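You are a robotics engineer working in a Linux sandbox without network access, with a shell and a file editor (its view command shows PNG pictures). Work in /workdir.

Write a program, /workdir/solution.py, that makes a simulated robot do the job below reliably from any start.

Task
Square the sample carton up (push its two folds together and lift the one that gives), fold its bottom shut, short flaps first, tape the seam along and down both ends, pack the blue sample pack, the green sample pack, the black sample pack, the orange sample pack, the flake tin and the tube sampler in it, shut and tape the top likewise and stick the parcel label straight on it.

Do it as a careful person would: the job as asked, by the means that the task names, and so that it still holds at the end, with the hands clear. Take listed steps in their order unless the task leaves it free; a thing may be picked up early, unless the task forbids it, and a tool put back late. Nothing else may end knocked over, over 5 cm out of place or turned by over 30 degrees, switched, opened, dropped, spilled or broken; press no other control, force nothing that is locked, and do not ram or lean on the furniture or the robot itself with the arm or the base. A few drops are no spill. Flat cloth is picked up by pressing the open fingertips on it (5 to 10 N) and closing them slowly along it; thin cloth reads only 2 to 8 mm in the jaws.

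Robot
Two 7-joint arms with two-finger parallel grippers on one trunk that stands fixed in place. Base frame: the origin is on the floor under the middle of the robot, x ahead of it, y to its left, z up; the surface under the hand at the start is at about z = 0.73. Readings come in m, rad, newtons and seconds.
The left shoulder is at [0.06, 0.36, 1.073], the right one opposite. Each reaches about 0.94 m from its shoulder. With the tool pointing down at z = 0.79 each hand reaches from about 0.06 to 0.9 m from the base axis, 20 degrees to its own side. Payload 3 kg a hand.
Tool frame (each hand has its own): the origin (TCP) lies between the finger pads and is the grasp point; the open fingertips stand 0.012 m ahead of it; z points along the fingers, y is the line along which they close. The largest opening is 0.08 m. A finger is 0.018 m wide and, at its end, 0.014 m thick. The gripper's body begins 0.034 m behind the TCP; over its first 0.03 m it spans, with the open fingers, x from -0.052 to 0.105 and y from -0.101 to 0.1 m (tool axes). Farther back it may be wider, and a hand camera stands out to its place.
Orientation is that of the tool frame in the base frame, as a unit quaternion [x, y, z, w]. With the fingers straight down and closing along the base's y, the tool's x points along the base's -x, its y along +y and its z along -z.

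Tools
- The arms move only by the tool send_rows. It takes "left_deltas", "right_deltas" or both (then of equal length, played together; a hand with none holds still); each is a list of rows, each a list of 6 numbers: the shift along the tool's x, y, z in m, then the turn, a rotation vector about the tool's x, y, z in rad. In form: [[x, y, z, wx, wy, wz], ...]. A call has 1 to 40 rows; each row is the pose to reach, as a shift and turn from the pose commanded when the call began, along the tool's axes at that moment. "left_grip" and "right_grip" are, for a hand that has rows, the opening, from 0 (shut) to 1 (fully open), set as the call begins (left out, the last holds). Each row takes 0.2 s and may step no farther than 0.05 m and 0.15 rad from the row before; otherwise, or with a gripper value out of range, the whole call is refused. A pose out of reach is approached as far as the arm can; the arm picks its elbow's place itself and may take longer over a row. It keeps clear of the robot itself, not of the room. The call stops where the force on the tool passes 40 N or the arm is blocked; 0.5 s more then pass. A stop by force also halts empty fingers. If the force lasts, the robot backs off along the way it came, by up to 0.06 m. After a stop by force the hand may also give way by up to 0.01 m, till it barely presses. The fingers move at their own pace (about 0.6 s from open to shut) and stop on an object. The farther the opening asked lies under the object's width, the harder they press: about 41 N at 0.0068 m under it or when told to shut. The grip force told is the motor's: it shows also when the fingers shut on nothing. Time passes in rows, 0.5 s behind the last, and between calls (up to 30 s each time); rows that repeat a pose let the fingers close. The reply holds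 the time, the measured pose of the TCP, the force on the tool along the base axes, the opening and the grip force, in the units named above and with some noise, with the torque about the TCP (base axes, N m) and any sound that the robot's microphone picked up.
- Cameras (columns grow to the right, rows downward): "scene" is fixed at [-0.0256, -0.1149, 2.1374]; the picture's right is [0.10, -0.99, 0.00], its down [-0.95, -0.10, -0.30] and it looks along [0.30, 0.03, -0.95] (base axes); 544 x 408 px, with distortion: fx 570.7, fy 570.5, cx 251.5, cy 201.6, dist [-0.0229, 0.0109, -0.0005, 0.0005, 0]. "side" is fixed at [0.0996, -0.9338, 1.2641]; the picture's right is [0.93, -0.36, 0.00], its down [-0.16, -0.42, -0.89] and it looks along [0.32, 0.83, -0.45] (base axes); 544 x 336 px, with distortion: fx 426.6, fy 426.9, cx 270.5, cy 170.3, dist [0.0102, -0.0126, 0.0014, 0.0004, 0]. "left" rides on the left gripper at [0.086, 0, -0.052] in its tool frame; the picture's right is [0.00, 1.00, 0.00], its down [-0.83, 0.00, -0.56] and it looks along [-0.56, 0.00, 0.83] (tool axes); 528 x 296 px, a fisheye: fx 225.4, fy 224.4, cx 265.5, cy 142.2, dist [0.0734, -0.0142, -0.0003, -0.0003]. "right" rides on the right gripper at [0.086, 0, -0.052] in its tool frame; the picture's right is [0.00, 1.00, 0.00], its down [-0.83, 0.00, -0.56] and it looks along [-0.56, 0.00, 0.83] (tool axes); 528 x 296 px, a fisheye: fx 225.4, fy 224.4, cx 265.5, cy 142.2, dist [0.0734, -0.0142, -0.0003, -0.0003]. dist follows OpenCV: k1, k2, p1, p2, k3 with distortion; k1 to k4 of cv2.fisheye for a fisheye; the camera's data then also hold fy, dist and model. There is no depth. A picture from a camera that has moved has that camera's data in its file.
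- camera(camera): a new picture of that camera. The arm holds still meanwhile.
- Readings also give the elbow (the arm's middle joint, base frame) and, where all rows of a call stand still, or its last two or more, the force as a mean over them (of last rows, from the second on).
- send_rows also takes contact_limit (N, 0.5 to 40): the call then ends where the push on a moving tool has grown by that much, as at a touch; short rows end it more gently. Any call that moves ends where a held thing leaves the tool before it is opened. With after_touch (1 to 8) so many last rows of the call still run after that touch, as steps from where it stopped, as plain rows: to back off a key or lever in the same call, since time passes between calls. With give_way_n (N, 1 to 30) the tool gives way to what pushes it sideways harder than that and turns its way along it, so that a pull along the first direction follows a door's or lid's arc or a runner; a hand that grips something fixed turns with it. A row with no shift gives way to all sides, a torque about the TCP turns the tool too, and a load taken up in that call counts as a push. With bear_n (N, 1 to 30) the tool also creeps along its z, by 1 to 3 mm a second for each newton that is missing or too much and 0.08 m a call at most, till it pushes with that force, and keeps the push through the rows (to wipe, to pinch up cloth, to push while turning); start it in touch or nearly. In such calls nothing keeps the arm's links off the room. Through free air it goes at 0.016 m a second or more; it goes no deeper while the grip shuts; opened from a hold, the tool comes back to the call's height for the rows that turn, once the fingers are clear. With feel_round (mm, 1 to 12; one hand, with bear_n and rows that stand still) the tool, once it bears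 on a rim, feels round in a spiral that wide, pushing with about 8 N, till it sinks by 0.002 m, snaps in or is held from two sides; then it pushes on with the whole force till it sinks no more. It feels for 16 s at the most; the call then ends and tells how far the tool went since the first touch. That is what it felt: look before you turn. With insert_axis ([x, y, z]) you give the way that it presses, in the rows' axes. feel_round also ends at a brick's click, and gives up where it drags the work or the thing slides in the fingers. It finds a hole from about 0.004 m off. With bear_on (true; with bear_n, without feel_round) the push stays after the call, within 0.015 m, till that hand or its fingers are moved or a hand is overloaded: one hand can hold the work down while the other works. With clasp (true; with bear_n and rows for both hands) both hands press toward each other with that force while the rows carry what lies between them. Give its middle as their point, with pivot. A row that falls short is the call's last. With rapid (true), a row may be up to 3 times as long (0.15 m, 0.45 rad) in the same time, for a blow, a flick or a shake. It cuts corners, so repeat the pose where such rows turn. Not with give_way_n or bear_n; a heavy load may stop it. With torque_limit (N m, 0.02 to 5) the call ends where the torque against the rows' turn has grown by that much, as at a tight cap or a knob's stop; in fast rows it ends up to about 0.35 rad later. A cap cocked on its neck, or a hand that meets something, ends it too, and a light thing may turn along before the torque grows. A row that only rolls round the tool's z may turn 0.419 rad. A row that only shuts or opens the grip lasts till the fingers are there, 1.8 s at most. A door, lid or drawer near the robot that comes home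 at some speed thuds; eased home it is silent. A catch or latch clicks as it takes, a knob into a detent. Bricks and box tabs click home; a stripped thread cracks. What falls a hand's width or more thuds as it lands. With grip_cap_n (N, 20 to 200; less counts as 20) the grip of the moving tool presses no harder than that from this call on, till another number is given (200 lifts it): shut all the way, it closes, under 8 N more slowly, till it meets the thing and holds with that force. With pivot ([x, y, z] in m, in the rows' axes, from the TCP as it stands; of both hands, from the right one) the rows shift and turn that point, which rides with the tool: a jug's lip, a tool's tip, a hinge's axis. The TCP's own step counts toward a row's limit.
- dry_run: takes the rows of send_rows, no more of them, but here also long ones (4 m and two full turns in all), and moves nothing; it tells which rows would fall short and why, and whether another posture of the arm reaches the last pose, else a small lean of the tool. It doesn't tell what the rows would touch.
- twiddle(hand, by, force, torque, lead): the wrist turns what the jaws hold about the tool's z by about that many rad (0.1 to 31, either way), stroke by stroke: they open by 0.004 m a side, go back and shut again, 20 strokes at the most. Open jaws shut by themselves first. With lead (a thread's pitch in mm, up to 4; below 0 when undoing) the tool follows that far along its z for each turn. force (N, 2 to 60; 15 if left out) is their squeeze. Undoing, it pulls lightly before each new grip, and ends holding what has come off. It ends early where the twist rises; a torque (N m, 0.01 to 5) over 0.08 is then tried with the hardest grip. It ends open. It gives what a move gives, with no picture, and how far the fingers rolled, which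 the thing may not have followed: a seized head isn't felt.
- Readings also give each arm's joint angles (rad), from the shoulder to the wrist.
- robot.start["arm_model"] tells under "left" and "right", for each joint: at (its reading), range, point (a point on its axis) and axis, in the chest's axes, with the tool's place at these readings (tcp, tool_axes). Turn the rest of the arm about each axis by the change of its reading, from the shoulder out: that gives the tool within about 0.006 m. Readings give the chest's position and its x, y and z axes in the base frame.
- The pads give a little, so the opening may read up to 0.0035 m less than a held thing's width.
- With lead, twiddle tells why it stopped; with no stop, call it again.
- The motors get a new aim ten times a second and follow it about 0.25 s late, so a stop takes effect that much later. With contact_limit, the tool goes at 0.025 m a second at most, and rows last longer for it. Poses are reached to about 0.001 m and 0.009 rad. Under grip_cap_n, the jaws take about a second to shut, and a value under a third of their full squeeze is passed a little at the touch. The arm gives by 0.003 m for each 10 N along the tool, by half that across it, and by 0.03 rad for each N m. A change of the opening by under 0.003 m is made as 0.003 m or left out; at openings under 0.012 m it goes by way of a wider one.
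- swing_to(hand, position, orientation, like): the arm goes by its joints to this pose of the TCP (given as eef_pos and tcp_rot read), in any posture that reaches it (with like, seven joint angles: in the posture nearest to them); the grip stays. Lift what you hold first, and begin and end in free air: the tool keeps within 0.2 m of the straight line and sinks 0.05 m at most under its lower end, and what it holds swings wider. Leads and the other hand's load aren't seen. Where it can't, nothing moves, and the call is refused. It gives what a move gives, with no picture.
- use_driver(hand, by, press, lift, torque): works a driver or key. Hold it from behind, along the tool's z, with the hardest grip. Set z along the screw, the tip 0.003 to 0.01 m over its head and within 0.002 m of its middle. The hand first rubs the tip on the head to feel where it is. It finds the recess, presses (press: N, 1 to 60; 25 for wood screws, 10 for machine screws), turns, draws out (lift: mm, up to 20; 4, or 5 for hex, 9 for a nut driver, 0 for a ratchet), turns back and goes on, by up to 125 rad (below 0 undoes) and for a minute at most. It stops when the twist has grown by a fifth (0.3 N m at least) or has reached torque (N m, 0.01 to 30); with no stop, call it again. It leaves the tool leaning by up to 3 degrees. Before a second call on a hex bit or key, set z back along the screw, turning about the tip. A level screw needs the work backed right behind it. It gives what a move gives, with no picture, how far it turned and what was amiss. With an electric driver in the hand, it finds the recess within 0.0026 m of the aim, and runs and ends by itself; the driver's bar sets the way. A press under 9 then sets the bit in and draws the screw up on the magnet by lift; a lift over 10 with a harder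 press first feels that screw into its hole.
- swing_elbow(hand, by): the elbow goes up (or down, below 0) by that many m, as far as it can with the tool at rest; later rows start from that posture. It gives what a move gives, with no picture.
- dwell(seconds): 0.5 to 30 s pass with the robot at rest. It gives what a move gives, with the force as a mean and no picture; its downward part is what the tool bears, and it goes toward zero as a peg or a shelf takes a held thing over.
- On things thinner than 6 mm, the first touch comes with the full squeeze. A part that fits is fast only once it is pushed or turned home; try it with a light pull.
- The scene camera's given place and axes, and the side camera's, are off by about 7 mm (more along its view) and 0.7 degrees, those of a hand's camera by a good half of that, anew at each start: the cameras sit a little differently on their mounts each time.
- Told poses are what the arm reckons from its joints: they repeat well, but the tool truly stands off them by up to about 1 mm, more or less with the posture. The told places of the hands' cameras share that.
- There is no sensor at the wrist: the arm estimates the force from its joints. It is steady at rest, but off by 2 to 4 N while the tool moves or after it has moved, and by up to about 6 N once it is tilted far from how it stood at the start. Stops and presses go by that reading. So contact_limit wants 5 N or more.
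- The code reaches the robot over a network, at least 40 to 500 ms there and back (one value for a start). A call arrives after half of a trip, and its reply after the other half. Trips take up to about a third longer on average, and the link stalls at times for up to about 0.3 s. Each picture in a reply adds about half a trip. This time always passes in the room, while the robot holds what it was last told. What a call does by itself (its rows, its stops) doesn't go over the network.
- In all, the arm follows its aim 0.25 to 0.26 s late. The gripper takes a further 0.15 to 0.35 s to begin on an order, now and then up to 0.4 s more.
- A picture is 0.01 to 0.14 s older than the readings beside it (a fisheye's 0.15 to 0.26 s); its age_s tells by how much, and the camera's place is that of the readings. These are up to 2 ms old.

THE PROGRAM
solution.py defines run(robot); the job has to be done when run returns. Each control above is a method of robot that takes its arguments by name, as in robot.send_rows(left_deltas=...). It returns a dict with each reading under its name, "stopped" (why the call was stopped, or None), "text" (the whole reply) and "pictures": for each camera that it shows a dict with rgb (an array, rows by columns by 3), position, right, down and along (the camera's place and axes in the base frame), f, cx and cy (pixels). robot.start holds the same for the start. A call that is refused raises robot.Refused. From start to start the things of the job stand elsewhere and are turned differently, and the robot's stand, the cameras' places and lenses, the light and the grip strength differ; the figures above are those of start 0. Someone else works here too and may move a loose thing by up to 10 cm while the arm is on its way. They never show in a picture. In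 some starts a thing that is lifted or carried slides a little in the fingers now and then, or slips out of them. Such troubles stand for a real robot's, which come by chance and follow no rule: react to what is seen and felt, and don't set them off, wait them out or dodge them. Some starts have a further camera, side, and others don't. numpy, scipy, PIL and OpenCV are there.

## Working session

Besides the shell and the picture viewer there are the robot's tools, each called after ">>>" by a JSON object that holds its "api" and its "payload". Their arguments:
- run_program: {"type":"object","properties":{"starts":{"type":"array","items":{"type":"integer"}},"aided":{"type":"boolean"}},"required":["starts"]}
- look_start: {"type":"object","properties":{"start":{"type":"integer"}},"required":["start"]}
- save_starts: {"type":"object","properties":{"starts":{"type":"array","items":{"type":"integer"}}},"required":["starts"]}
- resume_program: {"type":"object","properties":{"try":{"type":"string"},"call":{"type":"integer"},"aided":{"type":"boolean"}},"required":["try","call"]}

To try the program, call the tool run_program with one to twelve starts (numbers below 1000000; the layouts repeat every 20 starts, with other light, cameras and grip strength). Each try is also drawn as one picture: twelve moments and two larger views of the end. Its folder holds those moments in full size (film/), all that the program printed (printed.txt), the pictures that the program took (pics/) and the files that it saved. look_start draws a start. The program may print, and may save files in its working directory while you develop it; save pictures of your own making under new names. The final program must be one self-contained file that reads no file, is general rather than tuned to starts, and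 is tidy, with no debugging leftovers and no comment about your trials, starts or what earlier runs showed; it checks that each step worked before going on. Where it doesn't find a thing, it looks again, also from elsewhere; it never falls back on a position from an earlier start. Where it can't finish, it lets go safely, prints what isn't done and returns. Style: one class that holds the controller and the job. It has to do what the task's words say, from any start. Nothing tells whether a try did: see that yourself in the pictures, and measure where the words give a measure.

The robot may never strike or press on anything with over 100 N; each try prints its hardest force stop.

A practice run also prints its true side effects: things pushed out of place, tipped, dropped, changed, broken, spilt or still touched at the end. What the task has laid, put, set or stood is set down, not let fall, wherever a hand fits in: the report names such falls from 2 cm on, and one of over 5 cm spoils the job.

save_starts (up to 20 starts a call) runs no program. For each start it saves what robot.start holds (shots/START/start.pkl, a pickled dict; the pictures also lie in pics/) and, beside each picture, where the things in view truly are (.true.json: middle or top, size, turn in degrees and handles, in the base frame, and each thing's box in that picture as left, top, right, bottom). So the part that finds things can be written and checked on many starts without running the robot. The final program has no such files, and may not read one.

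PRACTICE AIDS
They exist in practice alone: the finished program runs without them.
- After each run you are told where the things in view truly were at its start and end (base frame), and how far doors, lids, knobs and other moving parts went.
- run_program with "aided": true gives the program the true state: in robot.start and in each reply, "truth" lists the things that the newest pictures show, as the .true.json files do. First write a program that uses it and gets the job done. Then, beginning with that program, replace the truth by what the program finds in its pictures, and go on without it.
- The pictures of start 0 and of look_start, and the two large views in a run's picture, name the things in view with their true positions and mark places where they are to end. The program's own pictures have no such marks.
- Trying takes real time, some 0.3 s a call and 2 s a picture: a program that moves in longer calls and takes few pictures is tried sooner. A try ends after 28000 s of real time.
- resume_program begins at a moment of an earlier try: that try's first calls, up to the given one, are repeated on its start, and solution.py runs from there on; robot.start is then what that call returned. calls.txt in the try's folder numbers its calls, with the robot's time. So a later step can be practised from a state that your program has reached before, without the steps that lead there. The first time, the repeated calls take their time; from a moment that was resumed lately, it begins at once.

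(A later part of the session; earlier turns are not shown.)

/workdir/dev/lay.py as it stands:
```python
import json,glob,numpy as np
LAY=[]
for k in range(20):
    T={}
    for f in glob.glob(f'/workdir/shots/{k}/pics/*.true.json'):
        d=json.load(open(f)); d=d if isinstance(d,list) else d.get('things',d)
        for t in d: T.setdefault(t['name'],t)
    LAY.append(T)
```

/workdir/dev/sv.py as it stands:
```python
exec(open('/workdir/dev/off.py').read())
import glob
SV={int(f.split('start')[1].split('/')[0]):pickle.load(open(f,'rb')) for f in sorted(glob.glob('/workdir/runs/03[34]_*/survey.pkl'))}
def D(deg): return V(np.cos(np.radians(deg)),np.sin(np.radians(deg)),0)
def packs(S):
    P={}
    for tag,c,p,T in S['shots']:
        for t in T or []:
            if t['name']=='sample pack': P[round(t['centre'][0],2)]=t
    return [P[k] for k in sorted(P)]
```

```bash
cd /workdir/dev; for f in e2 e4 e10 e15 e17; do echo "#### $f"; cat $f.py; done
```

```text
#### e2
def run(robot):
    b=B(robot)
    c=b.truth['sample carton']; a=np.radians(c['yaw']); u=V(np.cos(a),np.sin(a),0); v=np.cross(Z,u); o=V(*c['centre'][:2],0.73)
    print(u,v)
    RL=frame(-Z,x=-u); RR=rot(v,-10)@frame(-Z,x=u); print(RR)
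    tipL=o-u*(0.115+0.016); tipR=o+u*(0.275+0.017)-v*0.02
    def T(tip,R): return tip-R[:,2]*0.012
    b.both([(T(tipL+Z*0.15,RL),RL)],[(T(tipR+Z*0.15,RR),RR)],gl=0.8,gr=0.4)
    b.both([(T(tipL+Z*0.03,RL),RL)],[(T(tipR+Z*0.03,RR),RR)],hold=2); b.rep('above')
    b.go('left',T(tipL-Z*0.005,RL),contact_limit=6); b.rep('Ltouch')
    b.go('left',b.pose('left')[0]+Z*0.002,hold=2); b.rep('Lup')
    b.go('right',T(tipR+Z*0.004,RR),contact_limit=6,hold=2); b.rep('Rdown')
    b.pic('right','r0'); b.pic('left','l0')
    for k in range(12):
        b.go('right',b.cmd['right'][0]-u*0.002,hold=2); b.rep(f'push{k}'); b.tr('wall')
        if b.force('right')@u>12: break
    b.pic('side','s0'); b.pic('right','r1')
    p0=b.cmd['right'][0]
    for th in (3,6,10,15,22,30,45,60,75,90):
        t=np.radians(th); R=rot(v,-10)@frame(-Z,x=u)
        b.go('right',p0+0.16*(u*(np.cos(t)-1)+Z*np.sin(t)),step=0.008,hold=2); b.rep(f'th{th}'); b.tr('wall')
        if th in(15,45,90): b.pic('side',f's{th}'); b.pic('right',f'r{th}')
#### e4
def run(robot):
    b=B(robot)
    b.pic('side')
    b.go('left',b.cmd['left'][0]+V(0,0.02,0.01),step=0.005,hold=3)
    b.go('left',b.cmd['left'][0]+V(0,0.03,0.03),step=0.02)
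    b.go('left',b.cmd['left'][0]+V(0,0.25,0.15),step=0.03)
    def th(): return b.truth['sample carton left wall']['now']
    c=b.truth['sample carton']; a=np.radians(c['yaw']); u=V(np.cos(a),np.sin(a),0)
    t0=np.radians(th()); p0=b.cmd['right'][0]
    def arc(d,ex=0):
        t=np.radians(d); return p0+0.16*(u*(np.cos(t)-np.cos(t0))+Z*(np.sin(t)-np.sin(t0)))-Z*ex
    for d in (110,115,120,125,130,135,140,145,150):
        b.go('right',arc(d,0.002),step=0.005,hold=2); b.rep(f'th{d}',['right']); print('   ',th(),b.truth['sample carton']['centre'])
    b.pic('side','s1')
    for d in (145,140,130,120,110):
        b.go('right',arc(d,0.0),step=0.005,hold=2); b.rep(f'th{d}',['right']); print('   ',th(),b.truth['sample carton']['centre'])
    for k in range(4):
        b.go('right',b.cmd['right'][0]+V(0,-0.015,0.012),step=0.005,hold=3); b.rep('b',['right']); print('   ',th(),b.truth['sample carton']['centre'])
    b.go('right',b.cmd['right'][0]+V(0,-0.05,0.1))
    b.take(robot.dwell(seconds=3)); print('   ',th(),b.truth['sample carton']['centre'])
    b.pic('side','s2')
#### e10
def run(robot):
    b=B(robot)
    b.pic('side'); c=b.T('sample carton'); print(c, b.ang())
    a=np.radians(c['yaw']); u=V(np.cos(a),np.sin(a),0); v=np.cross(Z,u); o=V(*c['centre'][:2],0.73)
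    t=b.T('back bottom flap'); print(t)
    g=V(*t['centre'])-v*0.02
    R=frame(v,x=u)
    b.go('right',g+Z*0.13+v*0.05-u*0.1,rot(u,-60)@R,grip=0.4); b.go('right',g+Z*0.11-u*0.1,R); b.go('right',g-v*0.04-u*0.05+Z*0.1,R);b.go('right',g-v*0.06,R,hold=2); b.rep('pre',['right']); print(b.last['right_joint angles'])
    b.go('right',g,R,step=0.015,hold=2); b.grip('right',0,n=6); b.rep('pinch',['right']); print(b.ang())
    b.pic('side','s0')
    # carton centre rides with the hand
    cc=o+Z*0.083; d=g-cc
    W=V(0.46,-0.11,0.73)
    for k,(th,zz) in enumerate(((0,0.03),(30,0.09),(60,0.11),(90,0.09))):
        Q=rot(u,-th); b.go('right',cc+Z*zz+Q@d,Q@R,step=0.02,turn=0.1,hold=3); b.rep(f'th{th}',['right']); b.pic('side',f's{k+1}'); print(b.ang(),b.T('sample carton'))
    Q=rot(u,-90); cc=o+Z*0.1305
    b.go('right',cc+Z*0.002+Q@d,Q@R,step=0.01,hold=3); b.rep('down',['right']); b.grip('right',0.4)
    b.go('right',b.cmd['right'][0]+Z*0.1); b.pic('side','s5'); print(b.ang()); 
    print(b.T('sample carton'),b.T('back wall'))
#### e15
def run(robot):
    b=B(robot)
    o,e,n=carton(b); print(o,e,b.ang()); E=np.c_[e,n,Z]
    def st(tag): print(tag,b.ang(),'FL',(b.force('left')@E).round(1),'FR',(b.force('right')@E).round(1),b.last['stopped'] or '')
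    def side(d,pts,ln):
        R=lean(d,ln,d); return [tcp(o+d*s+Z*z,R) for s,z in pts]
    def two(d,pts,ln,**kw): return b.both(side(d,pts,ln),side(-d,pts,ln),**kw)
    def arc(w,ths,r=0.05): return [(w-r*np.sin(t)+0.013*np.cos(t),0.004+r*np.cos(t)+0.006*np.sin(t)) for t in np.radians(ths)]
    two(n,[(0.12,0.15)],20,gl=0.6,gr=0.6)
    two(n,[(0.055,0.11),(0.055,0.062)],20,step=0.02)
    two(n,[(0.09,0.055),(0.115,0.04),(0.13,0.02),(0.135,0.0),(0.13,-0.01)],20,step=0.008,hold=5); st('spread')
    two(n,[(0.135,0.13)],20,hold=2); st('rest'); o,e,n=carton(b); print(o,e)
    two(e,[(0.15,0.14),(0.14,0.055)],15)
    two(e,[(0.1,0.05),(0.08,0.04),(0.072,0.02),(0.072,0.0)],15,step=0.008,hold=3); st('short')
    for z in (-0.01,-0.016,-0.022,-0.028):
        two(e,[(0.074,z)],15,step=0.004,hold=3); st(f'short{z}')
    b.pic('side','s0')
    two(e,[(0.09,0.06),(0.14,0.14)],15,hold=2); st('rest'); o,e,n=carton(b); print(o,e)
    RH=frame(-Z,x=n)
    b.both([tcp(o+n*0.035+Z*0.12,RH)],side(-n,[(0.2,0.14)],30),gl=1)
    b.go('left',*tcp(o+n*0.035+Z*0.04,RH)); b.go('left',*tcp(o+n*0.035,RH),step=0.008,hold=3); st('held'); b.pic('side','s1')
    b.way('right',side(-n,[(0.18,0.03)],30))
    for ths in ((-45,-30,-15,0),(15,30,45),(60,75,85),(90,93)):
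        b.way('right',side(-n,arc(0.08,ths),30),step=0.008,hold=3); st(f'A{ths[-1]}')
    b.pic('side','s2')
    b.way('left',[tcp(o+n*0.045+Z*0.09,RH)]+side(n,[(0.2,0.12),(0.18,0.03)],30),grip=0.6); st('pre'); o,e,n=carton(b); print(o,e)
    for ths in ((-45,-30,-15,0),(15,30,45),(60,75,85),(90,93)):
        b.way('left',side(n,arc(0.08,ths),30),step=0.008,hold=3); st(f'B{ths[-1]}')
    b.pic('side','s3'); b.take(robot.dwell(seconds=10))
    two(n,[(0.05,0.05),(0.1,0.14)],30,hold=3); st('rest'); b.pic('side','s4')
    b.go('right',V(0.42,-0.40,1.0),DOWN); b.pic('scene','c0'); b.pic('left','l0')
    o,e,n=carton(b); print(o,e)
#### e17
def run(robot):
    b=B(robot)
    o,e,n=carton(b); print(o,e,b.ang()); E=np.c_[e,n,Z]
    def st(tag): print(tag,b.ang(),'FL',(b.force('left')@E).round(1),'FR',(b.force('right')@E).round(1),b.last['stopped'] or '')
    def two(d,pts,ln,**kw): return b.both(side(o,d,pts,ln),side(o,-d,pts,ln),**kw)
    two(e,[(0.14,0.14)],15); two(n,[(0.18,0.14),(0.17,0.035)],0)
    two(n,[(0.13,0.04),(0.11,0.045),(0.093,0.06)],0,step=0.008,hold=3); st('0')
    for th in (5,10,15,20,25,30,40):
        two(n,arc(0.08,(th,),0.06),min(th,25),step=0.002,hold=3); st(th)
        if b.last['stopped']: return
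    two(n,arc(0.08,(60,75,85,90),0.045),30,step=0.006,hold=3); st(90)
    two(n,arc(0.08,(94,),0.045),30,step=0.006,hold=3); st(94)
    b.pic('side','s3'); b.take(robot.dwell(seconds=8))
    two(n,[(0.05,0.05),(0.1,0.14)],30,hold=3); st('rest'); b.pic('side','s4')
    b.go('right',V(0.42,-0.40,1.0),DOWN); b.pic('scene','c0'); b.pic('left','l0')
    o,e,n=carton(b); print(o,e)
```

```bash
cd /workdir/dev; for f in e18 e21 e22 e23 e24 e25 e26 e27; do echo "#### $f"; cat $f.py; done; cat mk.sh; cat h1.py h2.py | head -80
```

```text
#### e18
def run(robot):
    b=B(robot)
    o,e,n=carton(b); print(o,e,b.ang()); E=np.c_[e,n,Z]
    def st(tag): print(tag,b.ang(),'FL',(b.force('left')@E).round(1),'FR',(b.force('right')@E).round(1),b.last['stopped'] or '')
    RL=lean(-e,15,-e)
    b.go('left',*tcp(o-e*0.085+Z*0.1,RL),grip=0.7); b.go('left',*tcp(o-e*0.085+Z*0.012,RL),step=0.008,hold=1)
    b.go('left',hold=12,bear_n=15,bear_on=True); st('bear'); print((b.pose('left')[0]-o)@E)
    b.pic('scene'); g=b.truth['red tape gun']; a=np.radians(g['yaw']); ex=V(np.cos(a),np.sin(a),0); ey=np.cross(Z,ex); H=V(*g['handles'][0])
    G0=np.column_stack([ex,ey,Z]); R=frame(-Z,x=-ex); p=H+G0@PG
    b.go('right',p+Z*0.07,R,grip=0.6); b.go('right',p,R,step=0.015,hold=3)
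    b.grip('right',0,n=7)
    b.way('right',[(p+Z*0.07,R),(p+V(0.1,0.03,0.3),R)],step=0.02,hold=2); b.rep('up',['right']); b.pic('right','h0')
    rol=o+e*0.15
    b.go('right',*gunpose(rol+Z*0.08-n*0.05,e,92),step=0.03,turn=0.1,hold=2); b.rep('up45',['right']); print(b.last['right_joint angles'])
    rol=o+e*0.14-Z*0.05
    b.way('right',[gunpose(rol+Z*0.08,e,92),gunpose(rol,e,92)],step=0.02,hold=3); f0=b.force('right'); b.pic('side','s0'); b.pic('right','h1'); st('near')
    for k in range(12):
        rol=rol-e*0.002; b.go('right',*gunpose(rol,e,92),hold=3); f=(b.force('right')-f0)@E; print((rol-o)@E,f.round(1))
        if f[0]>5: break
    b.pic('side','s1'); b.pic('right','h2'); print(tapes(b))
    for k in range(4):
        rol=rol+Z*0.0125; b.go('right',*gunpose(rol,e,92),step=0.003,hold=3); f=(b.force('right')-f0)@E; print((rol-o)@E,f.round(1))
    b.pic('side','s2'); b.pic('right','h3'); b.pic('left','l3'); print(tapes(b),b.ang())
#### e21
def run(robot):
    b=B(robot)
    o=V(0.487,-0.073,0.9115); e=V(np.cos(np.radians(49)),np.sin(np.radians(49)),0); n=np.cross(Z,e); E=np.c_[e,n,Z]
    def rol():
        p,R=b.pose('right'); G=R@frame(-Z,x=-X).T; return p-G@(PG-ROL)
    def st(tag): print(tag,((rol()-o)@E).round(4),'FR',(b.force('right')@E).round(1),b.last['stopped'] or '')
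    def press(d,F,way=None):
        kw=dict(bear_n=F,insert_axis=[float(v) for v in b.cmd['right'][1].T@d])
        return b.way('right',way,step=0.007,**kw) if way else b.go('right',hold=9,**kw)
    b.go('left',hold=10,bear_n=15,bear_on=True)
    b.way('right',[gunpose(o-e*0.09+Z*0.06,e,35),gunpose(o-e*0.09+Z*0.016,e,35)],step=0.02,hold=2); st('above')
    try: press(-Z,6); st('bear')
    except robot.Refused as x: print(x); b.go('right',*gunpose(o-e*0.09+Z*0.009,e,35),step=0.003,hold=2); st('plain')
    z0=(rol()-o)[2]
    for s,z in ((-0.116,z0),(-0.122,z0-0.002),(-0.1265,0.003),(-0.1265,-0.006)):
        b.go('right',*gunpose(o+e*s+Z*z,e,35),step=0.007,hold=2); st('c')
    for z in (-0.03,-0.055):
        b.go('right',*gunpose(o-e*0.1265+Z*z,e,35),step=0.007,hold=2); st('w')
    for pt in (40,44,48,52):
        b.go('right',*gunpose(o-e*0.1265-Z*0.055,e,pt),turn=0.05,hold=2); st(pt)
        if 'snap' in b.last['text']: break
    b.go('right',*gunpose(o-e*0.16-Z*0.05,e,45),step=0.01); b.go('right',*gunpose(o-e*0.16+Z*0.1,e,60),step=0.02,hold=2); b.pic('side','s0')
    b.go('left',b.pose('left')[0]+Z*0.05); b.go('left',b.pose('left')[0]+n*0.2+Z*0.03)
    b.go('right',*gunpose(o+e*0.145+Z*0.06,e,85)); b.go('right',*gunpose(o+e*0.145-Z*0.07,e,85),step=0.02)
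    b.go('right',*gunpose(o+e*0.07-Z*0.07,e,92),step=0.007,hold=2); st('pushed')
    b.go('right',*gunpose(o+e*0.085-Z*0.07,e,92),step=0.007,hold=2); st('off')
    o,e,n=carton(b); print(o,e); E=np.c_[e,n,Z]
#### e22
def run(robot):
    b=B(robot)
    o=V(0.451,-0.12,0.9115); e=V(np.cos(np.radians(49)),np.sin(np.radians(49)),0); n=np.cross(Z,e); E=np.c_[e,n,Z]
    def rol():
        p,R=b.pose('right'); G=R@frame(-Z,x=-X).T; return p-G@(PG-ROL)
    def st(tag): print(tag,((rol()-o)@E).round(4),'FR',(b.force('right')@E).round(1),b.last['stopped'] or '')
    def press(d,F,way=None):
        kw=dict(bear_n=F,insert_axis=[float(v) for v in b.cmd['right'][1].T@d])
        return b.way('right',way,step=0.007,**kw) if way else b.go('right',hold=12,**kw)
    RL=frame(lean(n,30,n)[:,2],x=-e)
    def hold(s):
        b.go('left',*tcp(o+e*s+n*0.02+Z*0.05,RL)); b.go('left',*tcp(o+e*s+n*0.02+Z*0.01,RL),step=0.01,hold=1); b.go('left',hold=12,bear_n=20,bear_on=True)
    hold(-0.05)
    for pt,z in ((92,-0.08),(102,-0.07),(115,-0.06)):
        b.go('right',*gunpose(o+e*0.14+Z*z,e,pt),step=0.02,hold=2); st(('free',pt))
        b.go('right',*gunpose(o+e*0.121+Z*z,e,pt),step=0.004,hold=2); st('on')
        b.go('right',*gunpose(o+e*0.121+Z*(z+0.035),e,pt),step=0.007,hold=2); st('rolled')
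    b.go('right',*gunpose(o+e*0.15-Z*0.025,e,100),step=0.01); st('off')
    b.go('right',*gunpose(o+e*0.15+Z*0.06,e,90),step=0.02); st('off')
    b.go('left',b.pose('left')[0]+Z*0.04); b.go('left',b.pose('left')[0]+n*0.2)
    b.way('right',[gunpose(o+Z*0.06,e,60),gunpose(o-e*0.145+Z*0.05,e,35)]); st('over')
    hold(0.07)
    b.go('right',*gunpose(o-e*0.145-Z*0.005,e,35),step=0.02,hold=2); st('free')
    press(e,7); st('bear')
    s=(rol()-o)@e; press(e,7,[gunpose(o+e*s-Z*0.055,e,35)]); st('down')
    s=(rol()-o)@e
    for pt in (44,48,52,56):
        b.go('right',*gunpose(o+e*s-Z*0.055,e,pt),turn=0.05,hold=2); st(pt)
        if 'snap' in b.last['text']: break
    b.go('right',*gunpose(o-e*0.16-Z*0.05,e,45),step=0.01); b.go('right',*gunpose(o-e*0.16+Z*0.1,e,60),step=0.02,hold=2); b.pic('side','s0')
    b.go('left',b.pose('left')[0]+Z*0.06); b.go('left',*tcp(o+e*0.27+Z*0.02,frame(-Z,x=-e)@rot(Y,0)));b.go('left',*tcp(o+e*0.3+Z*0.04,lean(e,35,-e))); b.pic('left','l0')
#### e23
def run(robot):
    b=B(robot)
    o=V(0.454,-0.123,0.9115); e=V(np.cos(np.radians(50)),np.sin(np.radians(50)),0); n=np.cross(Z,e); E=np.c_[e,n,Z]
    def rol():
        p,R=b.pose('right'); G=R@frame(-Z,x=-X).T; return p-G@(PG-ROL)
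    def st(tag): print(tag,((rol()-o)@E).round(4),'FR',(b.force('right')@E).round(1),b.last['stopped'] or '')
    def press(d,F,way=None):
        kw=dict(bear_n=F,insert_axis=[float(v) for v in b.cmd['right'][1].T@d])
        return b.way('right',way,step=0.007,**kw) if way else b.go('right',hold=12,**kw)
    RL=frame(lean(n,30,n)[:,2],x=-e)
    def hold(s):
        b.go('left',*tcp(o+e*s+n*0.02+Z*0.05,RL)); b.go('left',*tcp(o+e*s+n*0.02+Z*0.01,RL),step=0.01,hold=1); b.go('left',hold=12,bear_n=20,bear_on=True)
    b.go('left',*tcp(o+e*0.28+Z*0.1,lean(e,55,-e))); b.pic('left','l0')
    b.go('left',*tcp(o+e*0.15+Z*0.1,RL))
    hold(0.07)
    b.go('right',*gunpose(o-e*0.138-Z*0.008,e,35),step=0.02,hold=2); st('free'); f0=b.force('right')@e
    s=-0.134
    for k in range(8):
        s+=0.002; b.go('right',*gunpose(o+e*s-Z*0.008,e,35),hold=2); st('s')
        if f0-b.force('right')@e>5: break
    for z in (-0.03,-0.06):
        b.go('right',*gunpose(o+e*s+Z*z,e,35),step=0.007,hold=2); st('w')
    for pt in (40,44,48,52,56):
        b.go('right',*gunpose(o+e*s-Z*0.06,e,pt),turn=0.05,hold=2); st(pt)
        if 'snap' in b.last['text']: break
    b.go('right',*gunpose(o-e*0.16-Z*0.05,e,45),step=0.01); b.go('right',*gunpose(o-e*0.16+Z*0.1,e,60),step=0.02,hold=2); b.pic('side','s0')
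#### e24
def run(robot):
    b=B(robot)
    b.go('left',b.pose('left')[0]+Z*0.06); b.go('left',V(0.45,0.2,1.05))
    a=np.radians(-8); ex=V(np.cos(a),np.sin(a),0); ey=np.cross(Z,ex); H=V(0.414,-0.408,0.759)
    G0=np.column_stack([ex,ey,Z]); R=frame(-Z,x=-ex); p=H+G0@PG
    b.go('right',b.pose('right')[0]+V(0.12,0,0)); b.go('right',p+Z*0.25+X*0.05,R,turn=0.1); b.go('right',p+Z*0.012,R,step=0.03,hold=2); b.rep('above',['right'])
    b.go('right',p-Z*0.001,R,step=0.003,hold=2); b.rep('down',['right']); b.grip('right',0.7); b.go('right',p+Z*0.15)
    L=V(0.47,-0.57,0.805)
    R=frame(V(np.cos(1.0),0,-np.sin(1.0)),x=Y)
    b.go('right',L+V(-0.02,0,0.12),frame(-Z,x=Y),grip=1); b.pic('right','h0')
    b.go('right',L+V(-0.03,0,0.06),R); b.pic('right','h1'); b.pic('side','s1'); print(b.last['right_joint angles'])
    b.go('right',L-R[:,2]*0.03,R,grip=0.5); b.pic('right','h2'); b.pic('side','s2'); print(b.T('parcel label'),b.T('red tape gun'))
#### e25
def run(robot):
    b=B(robot)
    def lab(tag,name=None):
        b.pic('side',name or 'tmp'); t=b.T('parcel label'); print(tag,t and {k:v for k,v in t.items() if k not in('name','box')},b.force('right'),b.last['right_opening'])
    tip=V(0.49,-0.57,0.805); R=frame(V(np.cos(1.0),0,-np.sin(1.0)),x=Y)
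    b.go('right',*tcp(tip-R[:,2]*0.04,R),grip=0.7,hold=2); b.go('right',*tcp(tip,R),step=0.01,hold=2); b.pic('right','h0')
    b.grip('right',0,n=6); lab('shut','s0'); b.pic('right','h1')
    b.go('right',*tcp(tip+V(-0.005,0,0.03),R),step=0.005,hold=2); lab('up3','s1')
    b.go('right',*tcp(tip+V(0.0,0,0.07),R),step=0.005,hold=2); lab('up7','s2')
    b.go('right',*tcp(tip+V(0.0,0,0.15),R),step=0.01,hold=2); lab('up15','s3'); b.pic('right','h2')
#### e26
def run(robot):
    b=B(robot)
    o=V(0.456,-0.124,0.9138); e=V(np.cos(np.radians(49)),np.sin(np.radians(49)),0); n=np.cross(Z,e); E=np.c_[e,n,Z]
    def lab(tag):
        b.pic('left',tag); t=b.T('parcel label'); print(tag,t and ((V(*t['centre'])-o)@E,t['yaw'],t['tilt'],np.array(t['foot_top_z'])-o[2]),(b.force('right')@E).round(1),b.last['right_opening'])
    b.swing('left',o+n*0.17+Z*0.09,lean(n,40,n)); b.grip('left',1,n=1)
    ph=np.radians(60); R=frame(e*np.cos(ph)-Z*np.sin(ph),x=n); end=o+e*0.057+n*0.042
    def at(deg,r=0.094,dz=0): t=np.radians(deg); return tcp(end+r*(-e*np.cos(t)+Z*np.sin(t))+Z*dz,R)
    b.go('right',b.pose('right')[0]+Z*0.12); b.go('right',*at(66,dz=0.03),hold=4); lab('a')
    b.go('right',*at(66,dz=-0.002),step=0.006,hold=2); lab('b')
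    b.way('right',[at(55),at(45),at(35)],step=0.008,hold=2); lab('c')
    b.way('right',[at(25),at(15),at(6,0.092)],step=0.008,hold=2); lab('d')
    b.go('right',b.cmd['right'][0]+Z*0.004,grip=0.15,hold=4); lab('e')
    b.go('right',b.cmd['right'][0]-e*0.03+Z*0.003,step=0.004,hold=2); lab('f')
    b.go('right',b.cmd['right'][0]-e*0.02+Z*0.05,step=0.006,hold=2); lab('g')
#### e27
def D(deg): return V(np.cos(np.radians(deg)),np.sin(np.radians(deg)),0)
def view(T,az,tilt,d):
    R=lean(D(az),tilt,D(az)); return T-R@CAM_R[:,2]*d-R@CAM_P,R
def run(robot):
    b=B(robot); out=[]
    def shot(c,tag):
        o=b.take(robot.camera(camera=c)); out.append((tag,c,o['pictures'][c],o.get('truth')))
    b.both([(V(0.3,0.6,1.1),DOWN)],[(V(0.3,-0.65,1.1),DOWN)],hold=1)
    for c in('scene','side'):
        if c in robot.start['pictures']: shot(c,'park')
    l=V(*b.truth['parcel label']['centre'][:2],0.76); TL=l+V(-0.03,0.78,0); TR=l+V(-0.02,0.06,0); C=l+V(-0.02,0.43,-0.03)
    for k,(al,ar,tilt,d) in enumerate(((180,180,0,0.3),(255,110,0,0.3),(110,255,0,0.3),(110,255,-30,0.28))):
        b.both([view(TL,al,tilt,d)],[view(TR,ar,tilt,d)],hold=1,turn=0.14); shot('left',k); shot('right',k)
    b.both([view(C,100,0,0.42)],[view(C,265,0,0.42)],hold=1); shot('left','c'); shot('right','c')
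    pickle.dump({'shots':out,'truth':b.truth},open('survey.pkl','wb'))
#!/bin/bash
cd /workdir/dev; cat base.py "$@" > ../solution.py; python3 -m py_compile ../solution.py
def lean(d,deg,cam):
    t=np.radians(deg); return frame(-Z*np.cos(t)-unit(d)*np.sin(t),x=cam)
def tcp(tip,R): return tip-R[:,2]*0.012,R
def carton(b):
    for cam in('side','scene','left','right'):
        b.pic(cam,'tmp'); c=b.T('sample carton'); i=b.T('inside')
        if c and i: break
    o=V(*i['top'][:2],c['centre'][2]); a=np.radians(c['yaw']); e=V(np.cos(a),np.sin(a),0)
    if e[1]+e[0]<0: e=-e
    return o+Z*0.0505,e,np.cross(Z,e)
def side(o,d,pts,ln):
    R=lean(d,ln,d); return [tcp(o+d*s+Z*z,R) for s,z in pts]
def arc(w,ths,r=0.05): return [(w-r*np.sin(t)+0.013*np.cos(t),0.004+r*np.cos(t)+0.006*np.sin(t)) for t in np.radians(ths)]
ROL=V(0.234,-0.033,0); PG=V(0.044,0,-0.002)
def gunpose(rol,f,pitch):
    G=rot(np.cross(Z,f),pitch)@np.column_stack([f,Z,np.cross(f,Z)]); return rol+G@(PG-ROL),G@frame(-Z,x=-X)
def tapes(b): return [t for t in b.last.get('truth') or [] if 'tape' in t['name']]
def posture(b,h,p,R):
    A=b.A[h]; rng=np.random.default_rng(0); q=np.array(b.last[h+'_joint angles'])
    Q=A.lo+(A.hi-A.lo)*rng.uniform(0.15,0.85,(40,7)); Q[:,0]=rng.uniform(-1.5,1.5,40); Q[:,1]=rng.uniform(-0.8,1.0,40); Q[:,2]*=0.6; Q[0]=q
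    Q,e,m=bik(A,p,R,Q,n=50); J=bfk(A,Q)[2]
    sc=np.minimum(m.min(1),0.4)+3*np.minimum(J[:,3,2]-1.25,0)-0.03*np.abs(Q-q).sum(1)-100*(e>1e-3)
    return Q[sc.argmax()]
def swing(b,h,p,R):
    if not hasattr(b,'A'): b.A={k:Arm(b.r.start['arm_model'][k],np.array(b.r.start['chest position'])) for k in('left','right')}
    return b.swing(h,p,R,like=[float(v) for v in posture(b,h,p,R)])
```

```bash
cd /workdir; df -h . | tail -1; ls runs/040_start6 runs/040_start6/pics | head -40; tail -3 runs/040_start6/calls.txt | cut -c1-200; cat runs/034_start4/pics/$(ls runs/034_start4/pics | grep json | sed -n 9p) | tr -d ' \n' | cut -c1-700; echo; cat dev/lay2.py; cat dev/fake.py; cat dev/mont.py; grep -h "stopped\|touch" runs/0*/printed.txt | cut -c1-220 | sort | uniq -c | sort -rn | head -8
```

```text
/dev/vda        252G  2.0G   80G   3% /
runs/040_start6:
calls.txt
film
film.png
p_10.pkl
p_10.png
p_11.pkl
p_11.png
p_12.pkl
p_12.png
p_13.pkl
p_13.png
p_14.pkl
p_14.png
p_15.pkl
p_15.png
p_16.pkl
p_16.png
p_17.pkl
p_17.png
p_2.pkl
p_2.png
p_3.pkl
p_3.png
p_4.pkl
p_4.png
p_5.pkl
p_5.png
p_6.pkl
p_6.png
p_7.pkl
p_7.png
p_8.pkl
p_8.png
p_9.pkl
p_9.png
p_tmp.pkl
p_tmp.png
pics
printed.txt
391 740.3 s send_rows
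392 740.4 s camera
393 741.2 s send_rows
{"position":[0.3657,0.1116,1.0036],"right":[-0.9653,0.2612,-0.0021],"down":[0.2153,0.8003,0.5595],"along":[0.1479,0.5397,-0.8287],"f":225.4,"cx":265.5,"cy":142.2,"fy":224.4,"dist":[0.0734,-0.0142,-0.0003,-0.0003],"model":"fisheye","age_s":0.17}

exec(open('/workdir/dev/sv.py').read()); exec(open('/workdir/dev/lay.py').read())
import re
for k in range(20):
    for s,S in SV.items():
        if s%20==k:
            for n,t in S['truth'].items(): LAY[k].setdefault(n,t)
def thing(k,n):
    t=[v for m,v in LAY[k].items() if n in m]
    return t[0] if t else None
exec(open('/workdir/dev/sv.py').read())
import os
src=open('/workdir/src/p0_head.py').read()+'class F:\n    def __init__(s): s.mount={h:np.zeros(6) for h in HANDS}; s.table_hue={}\n    def opening(s,h): return 0.08\n'+open('/workdir/src/p2_see.py').read()
if os.path.exists('/workdir/src/p3_find.py'): src+=open('/workdir/src/p3_find.py').read()
exec(compile(src,'src','exec'))
def draw(f,view,blocks,sc=2,col=(0,255,255),im=None):
    if im is None: im=cv2.resize(view['rgb'][...,::-1],None,fx=sc,fy=sc,interpolation=cv2.INTER_CUBIC)
    for u,v in f.outline_points(view,blocks,None,0.005)[2]:
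        u,v=int(round((u+.5)*sc-.5)),int(round((v+.5)*sc-.5))
        if 0<=u<im.shape[1] and 0<=v<im.shape[0]: im[v,u]=col
    return im
import sys,cv2,numpy as np
# mont.py out cols scale files...
out,cols,sc=sys.argv[1],int(sys.argv[2]),float(sys.argv[3])
ims=[cv2.imread(f) for f in sys.argv[4:]]
ims=[cv2.resize(i,None,fx=sc,fy=sc,interpolation=cv2.INTER_CUBIC if sc>1 else cv2.INTER_AREA) for i in ims]
h=max(i.shape[0] for i in ims); w=max(i.shape[1] for i in ims)
W=np.zeros((h*((len(ims)+cols-1)//cols),w*cols,3),np.uint8)
for k,i in enumerate(ims):
    cv2.putText(i,sys.argv[4+k].split('/')[-1][:-4],(4,14),0,0.5,(0,255,255),1)
    W[k//cols*h:k//cols*h+i.shape[0],k%cols*w:k%cols*w+i.shape[1]]=i
cv2.imwrite(out,W)
      6    ! stopped in row 3 (right hand): the force on the tool changed by as much as was asked; the commanded pose now lies on the row's line, as far along as the tool got
      2    ! stopped in row 6 (right hand): the force on the tool passed its limit at 45 N (the readings are from after the stop); the commanded pose is now the measured one
      2    ! stopped in row 4 (right hand): the force on the tool passed its limit at 44 N (the readings are from after the stop); the commanded pose is now the measured one
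      1 w [-0.131   0.0003 -0.0108] FR [-1.8  0.4 -3.8] stopped in row 4 (right hand): the force on the tool passed its limit at 44 N (the readings are from after the stop); the commanded pose is now the measured one
      1 turned pL [-0.0021  0.0956  0.186 ] pR [ 0.0006 -0.1004  0.1828] FL [ 0.6  1.9 -0.5] FR [-3.  -3.8  5.9] stopped in row 14 (left hand): the force on the tool passed its limit at 41 N (the readings are from after the stop
      1 dict_keys(['stopped', 'text', 't', 'left_eef_pos', 'left_tcp_rot', 'left_ft_force', 'left_moment', 'left_opening', 'left_grip_force', 'left_joint angles', 'left_elbow', 'right_eef_pos', 'right_tcp_rot', 'right_ft_force',
      1 STOP stopped in row 7 (right hand): the held thing left the tool; the commanded pose is now the measured one
      1 STOP stopped in row 6 (left hand): the force on the tool passed its limit at 56 N (the readings are from after the stop); the commanded pose is now the measured one
```

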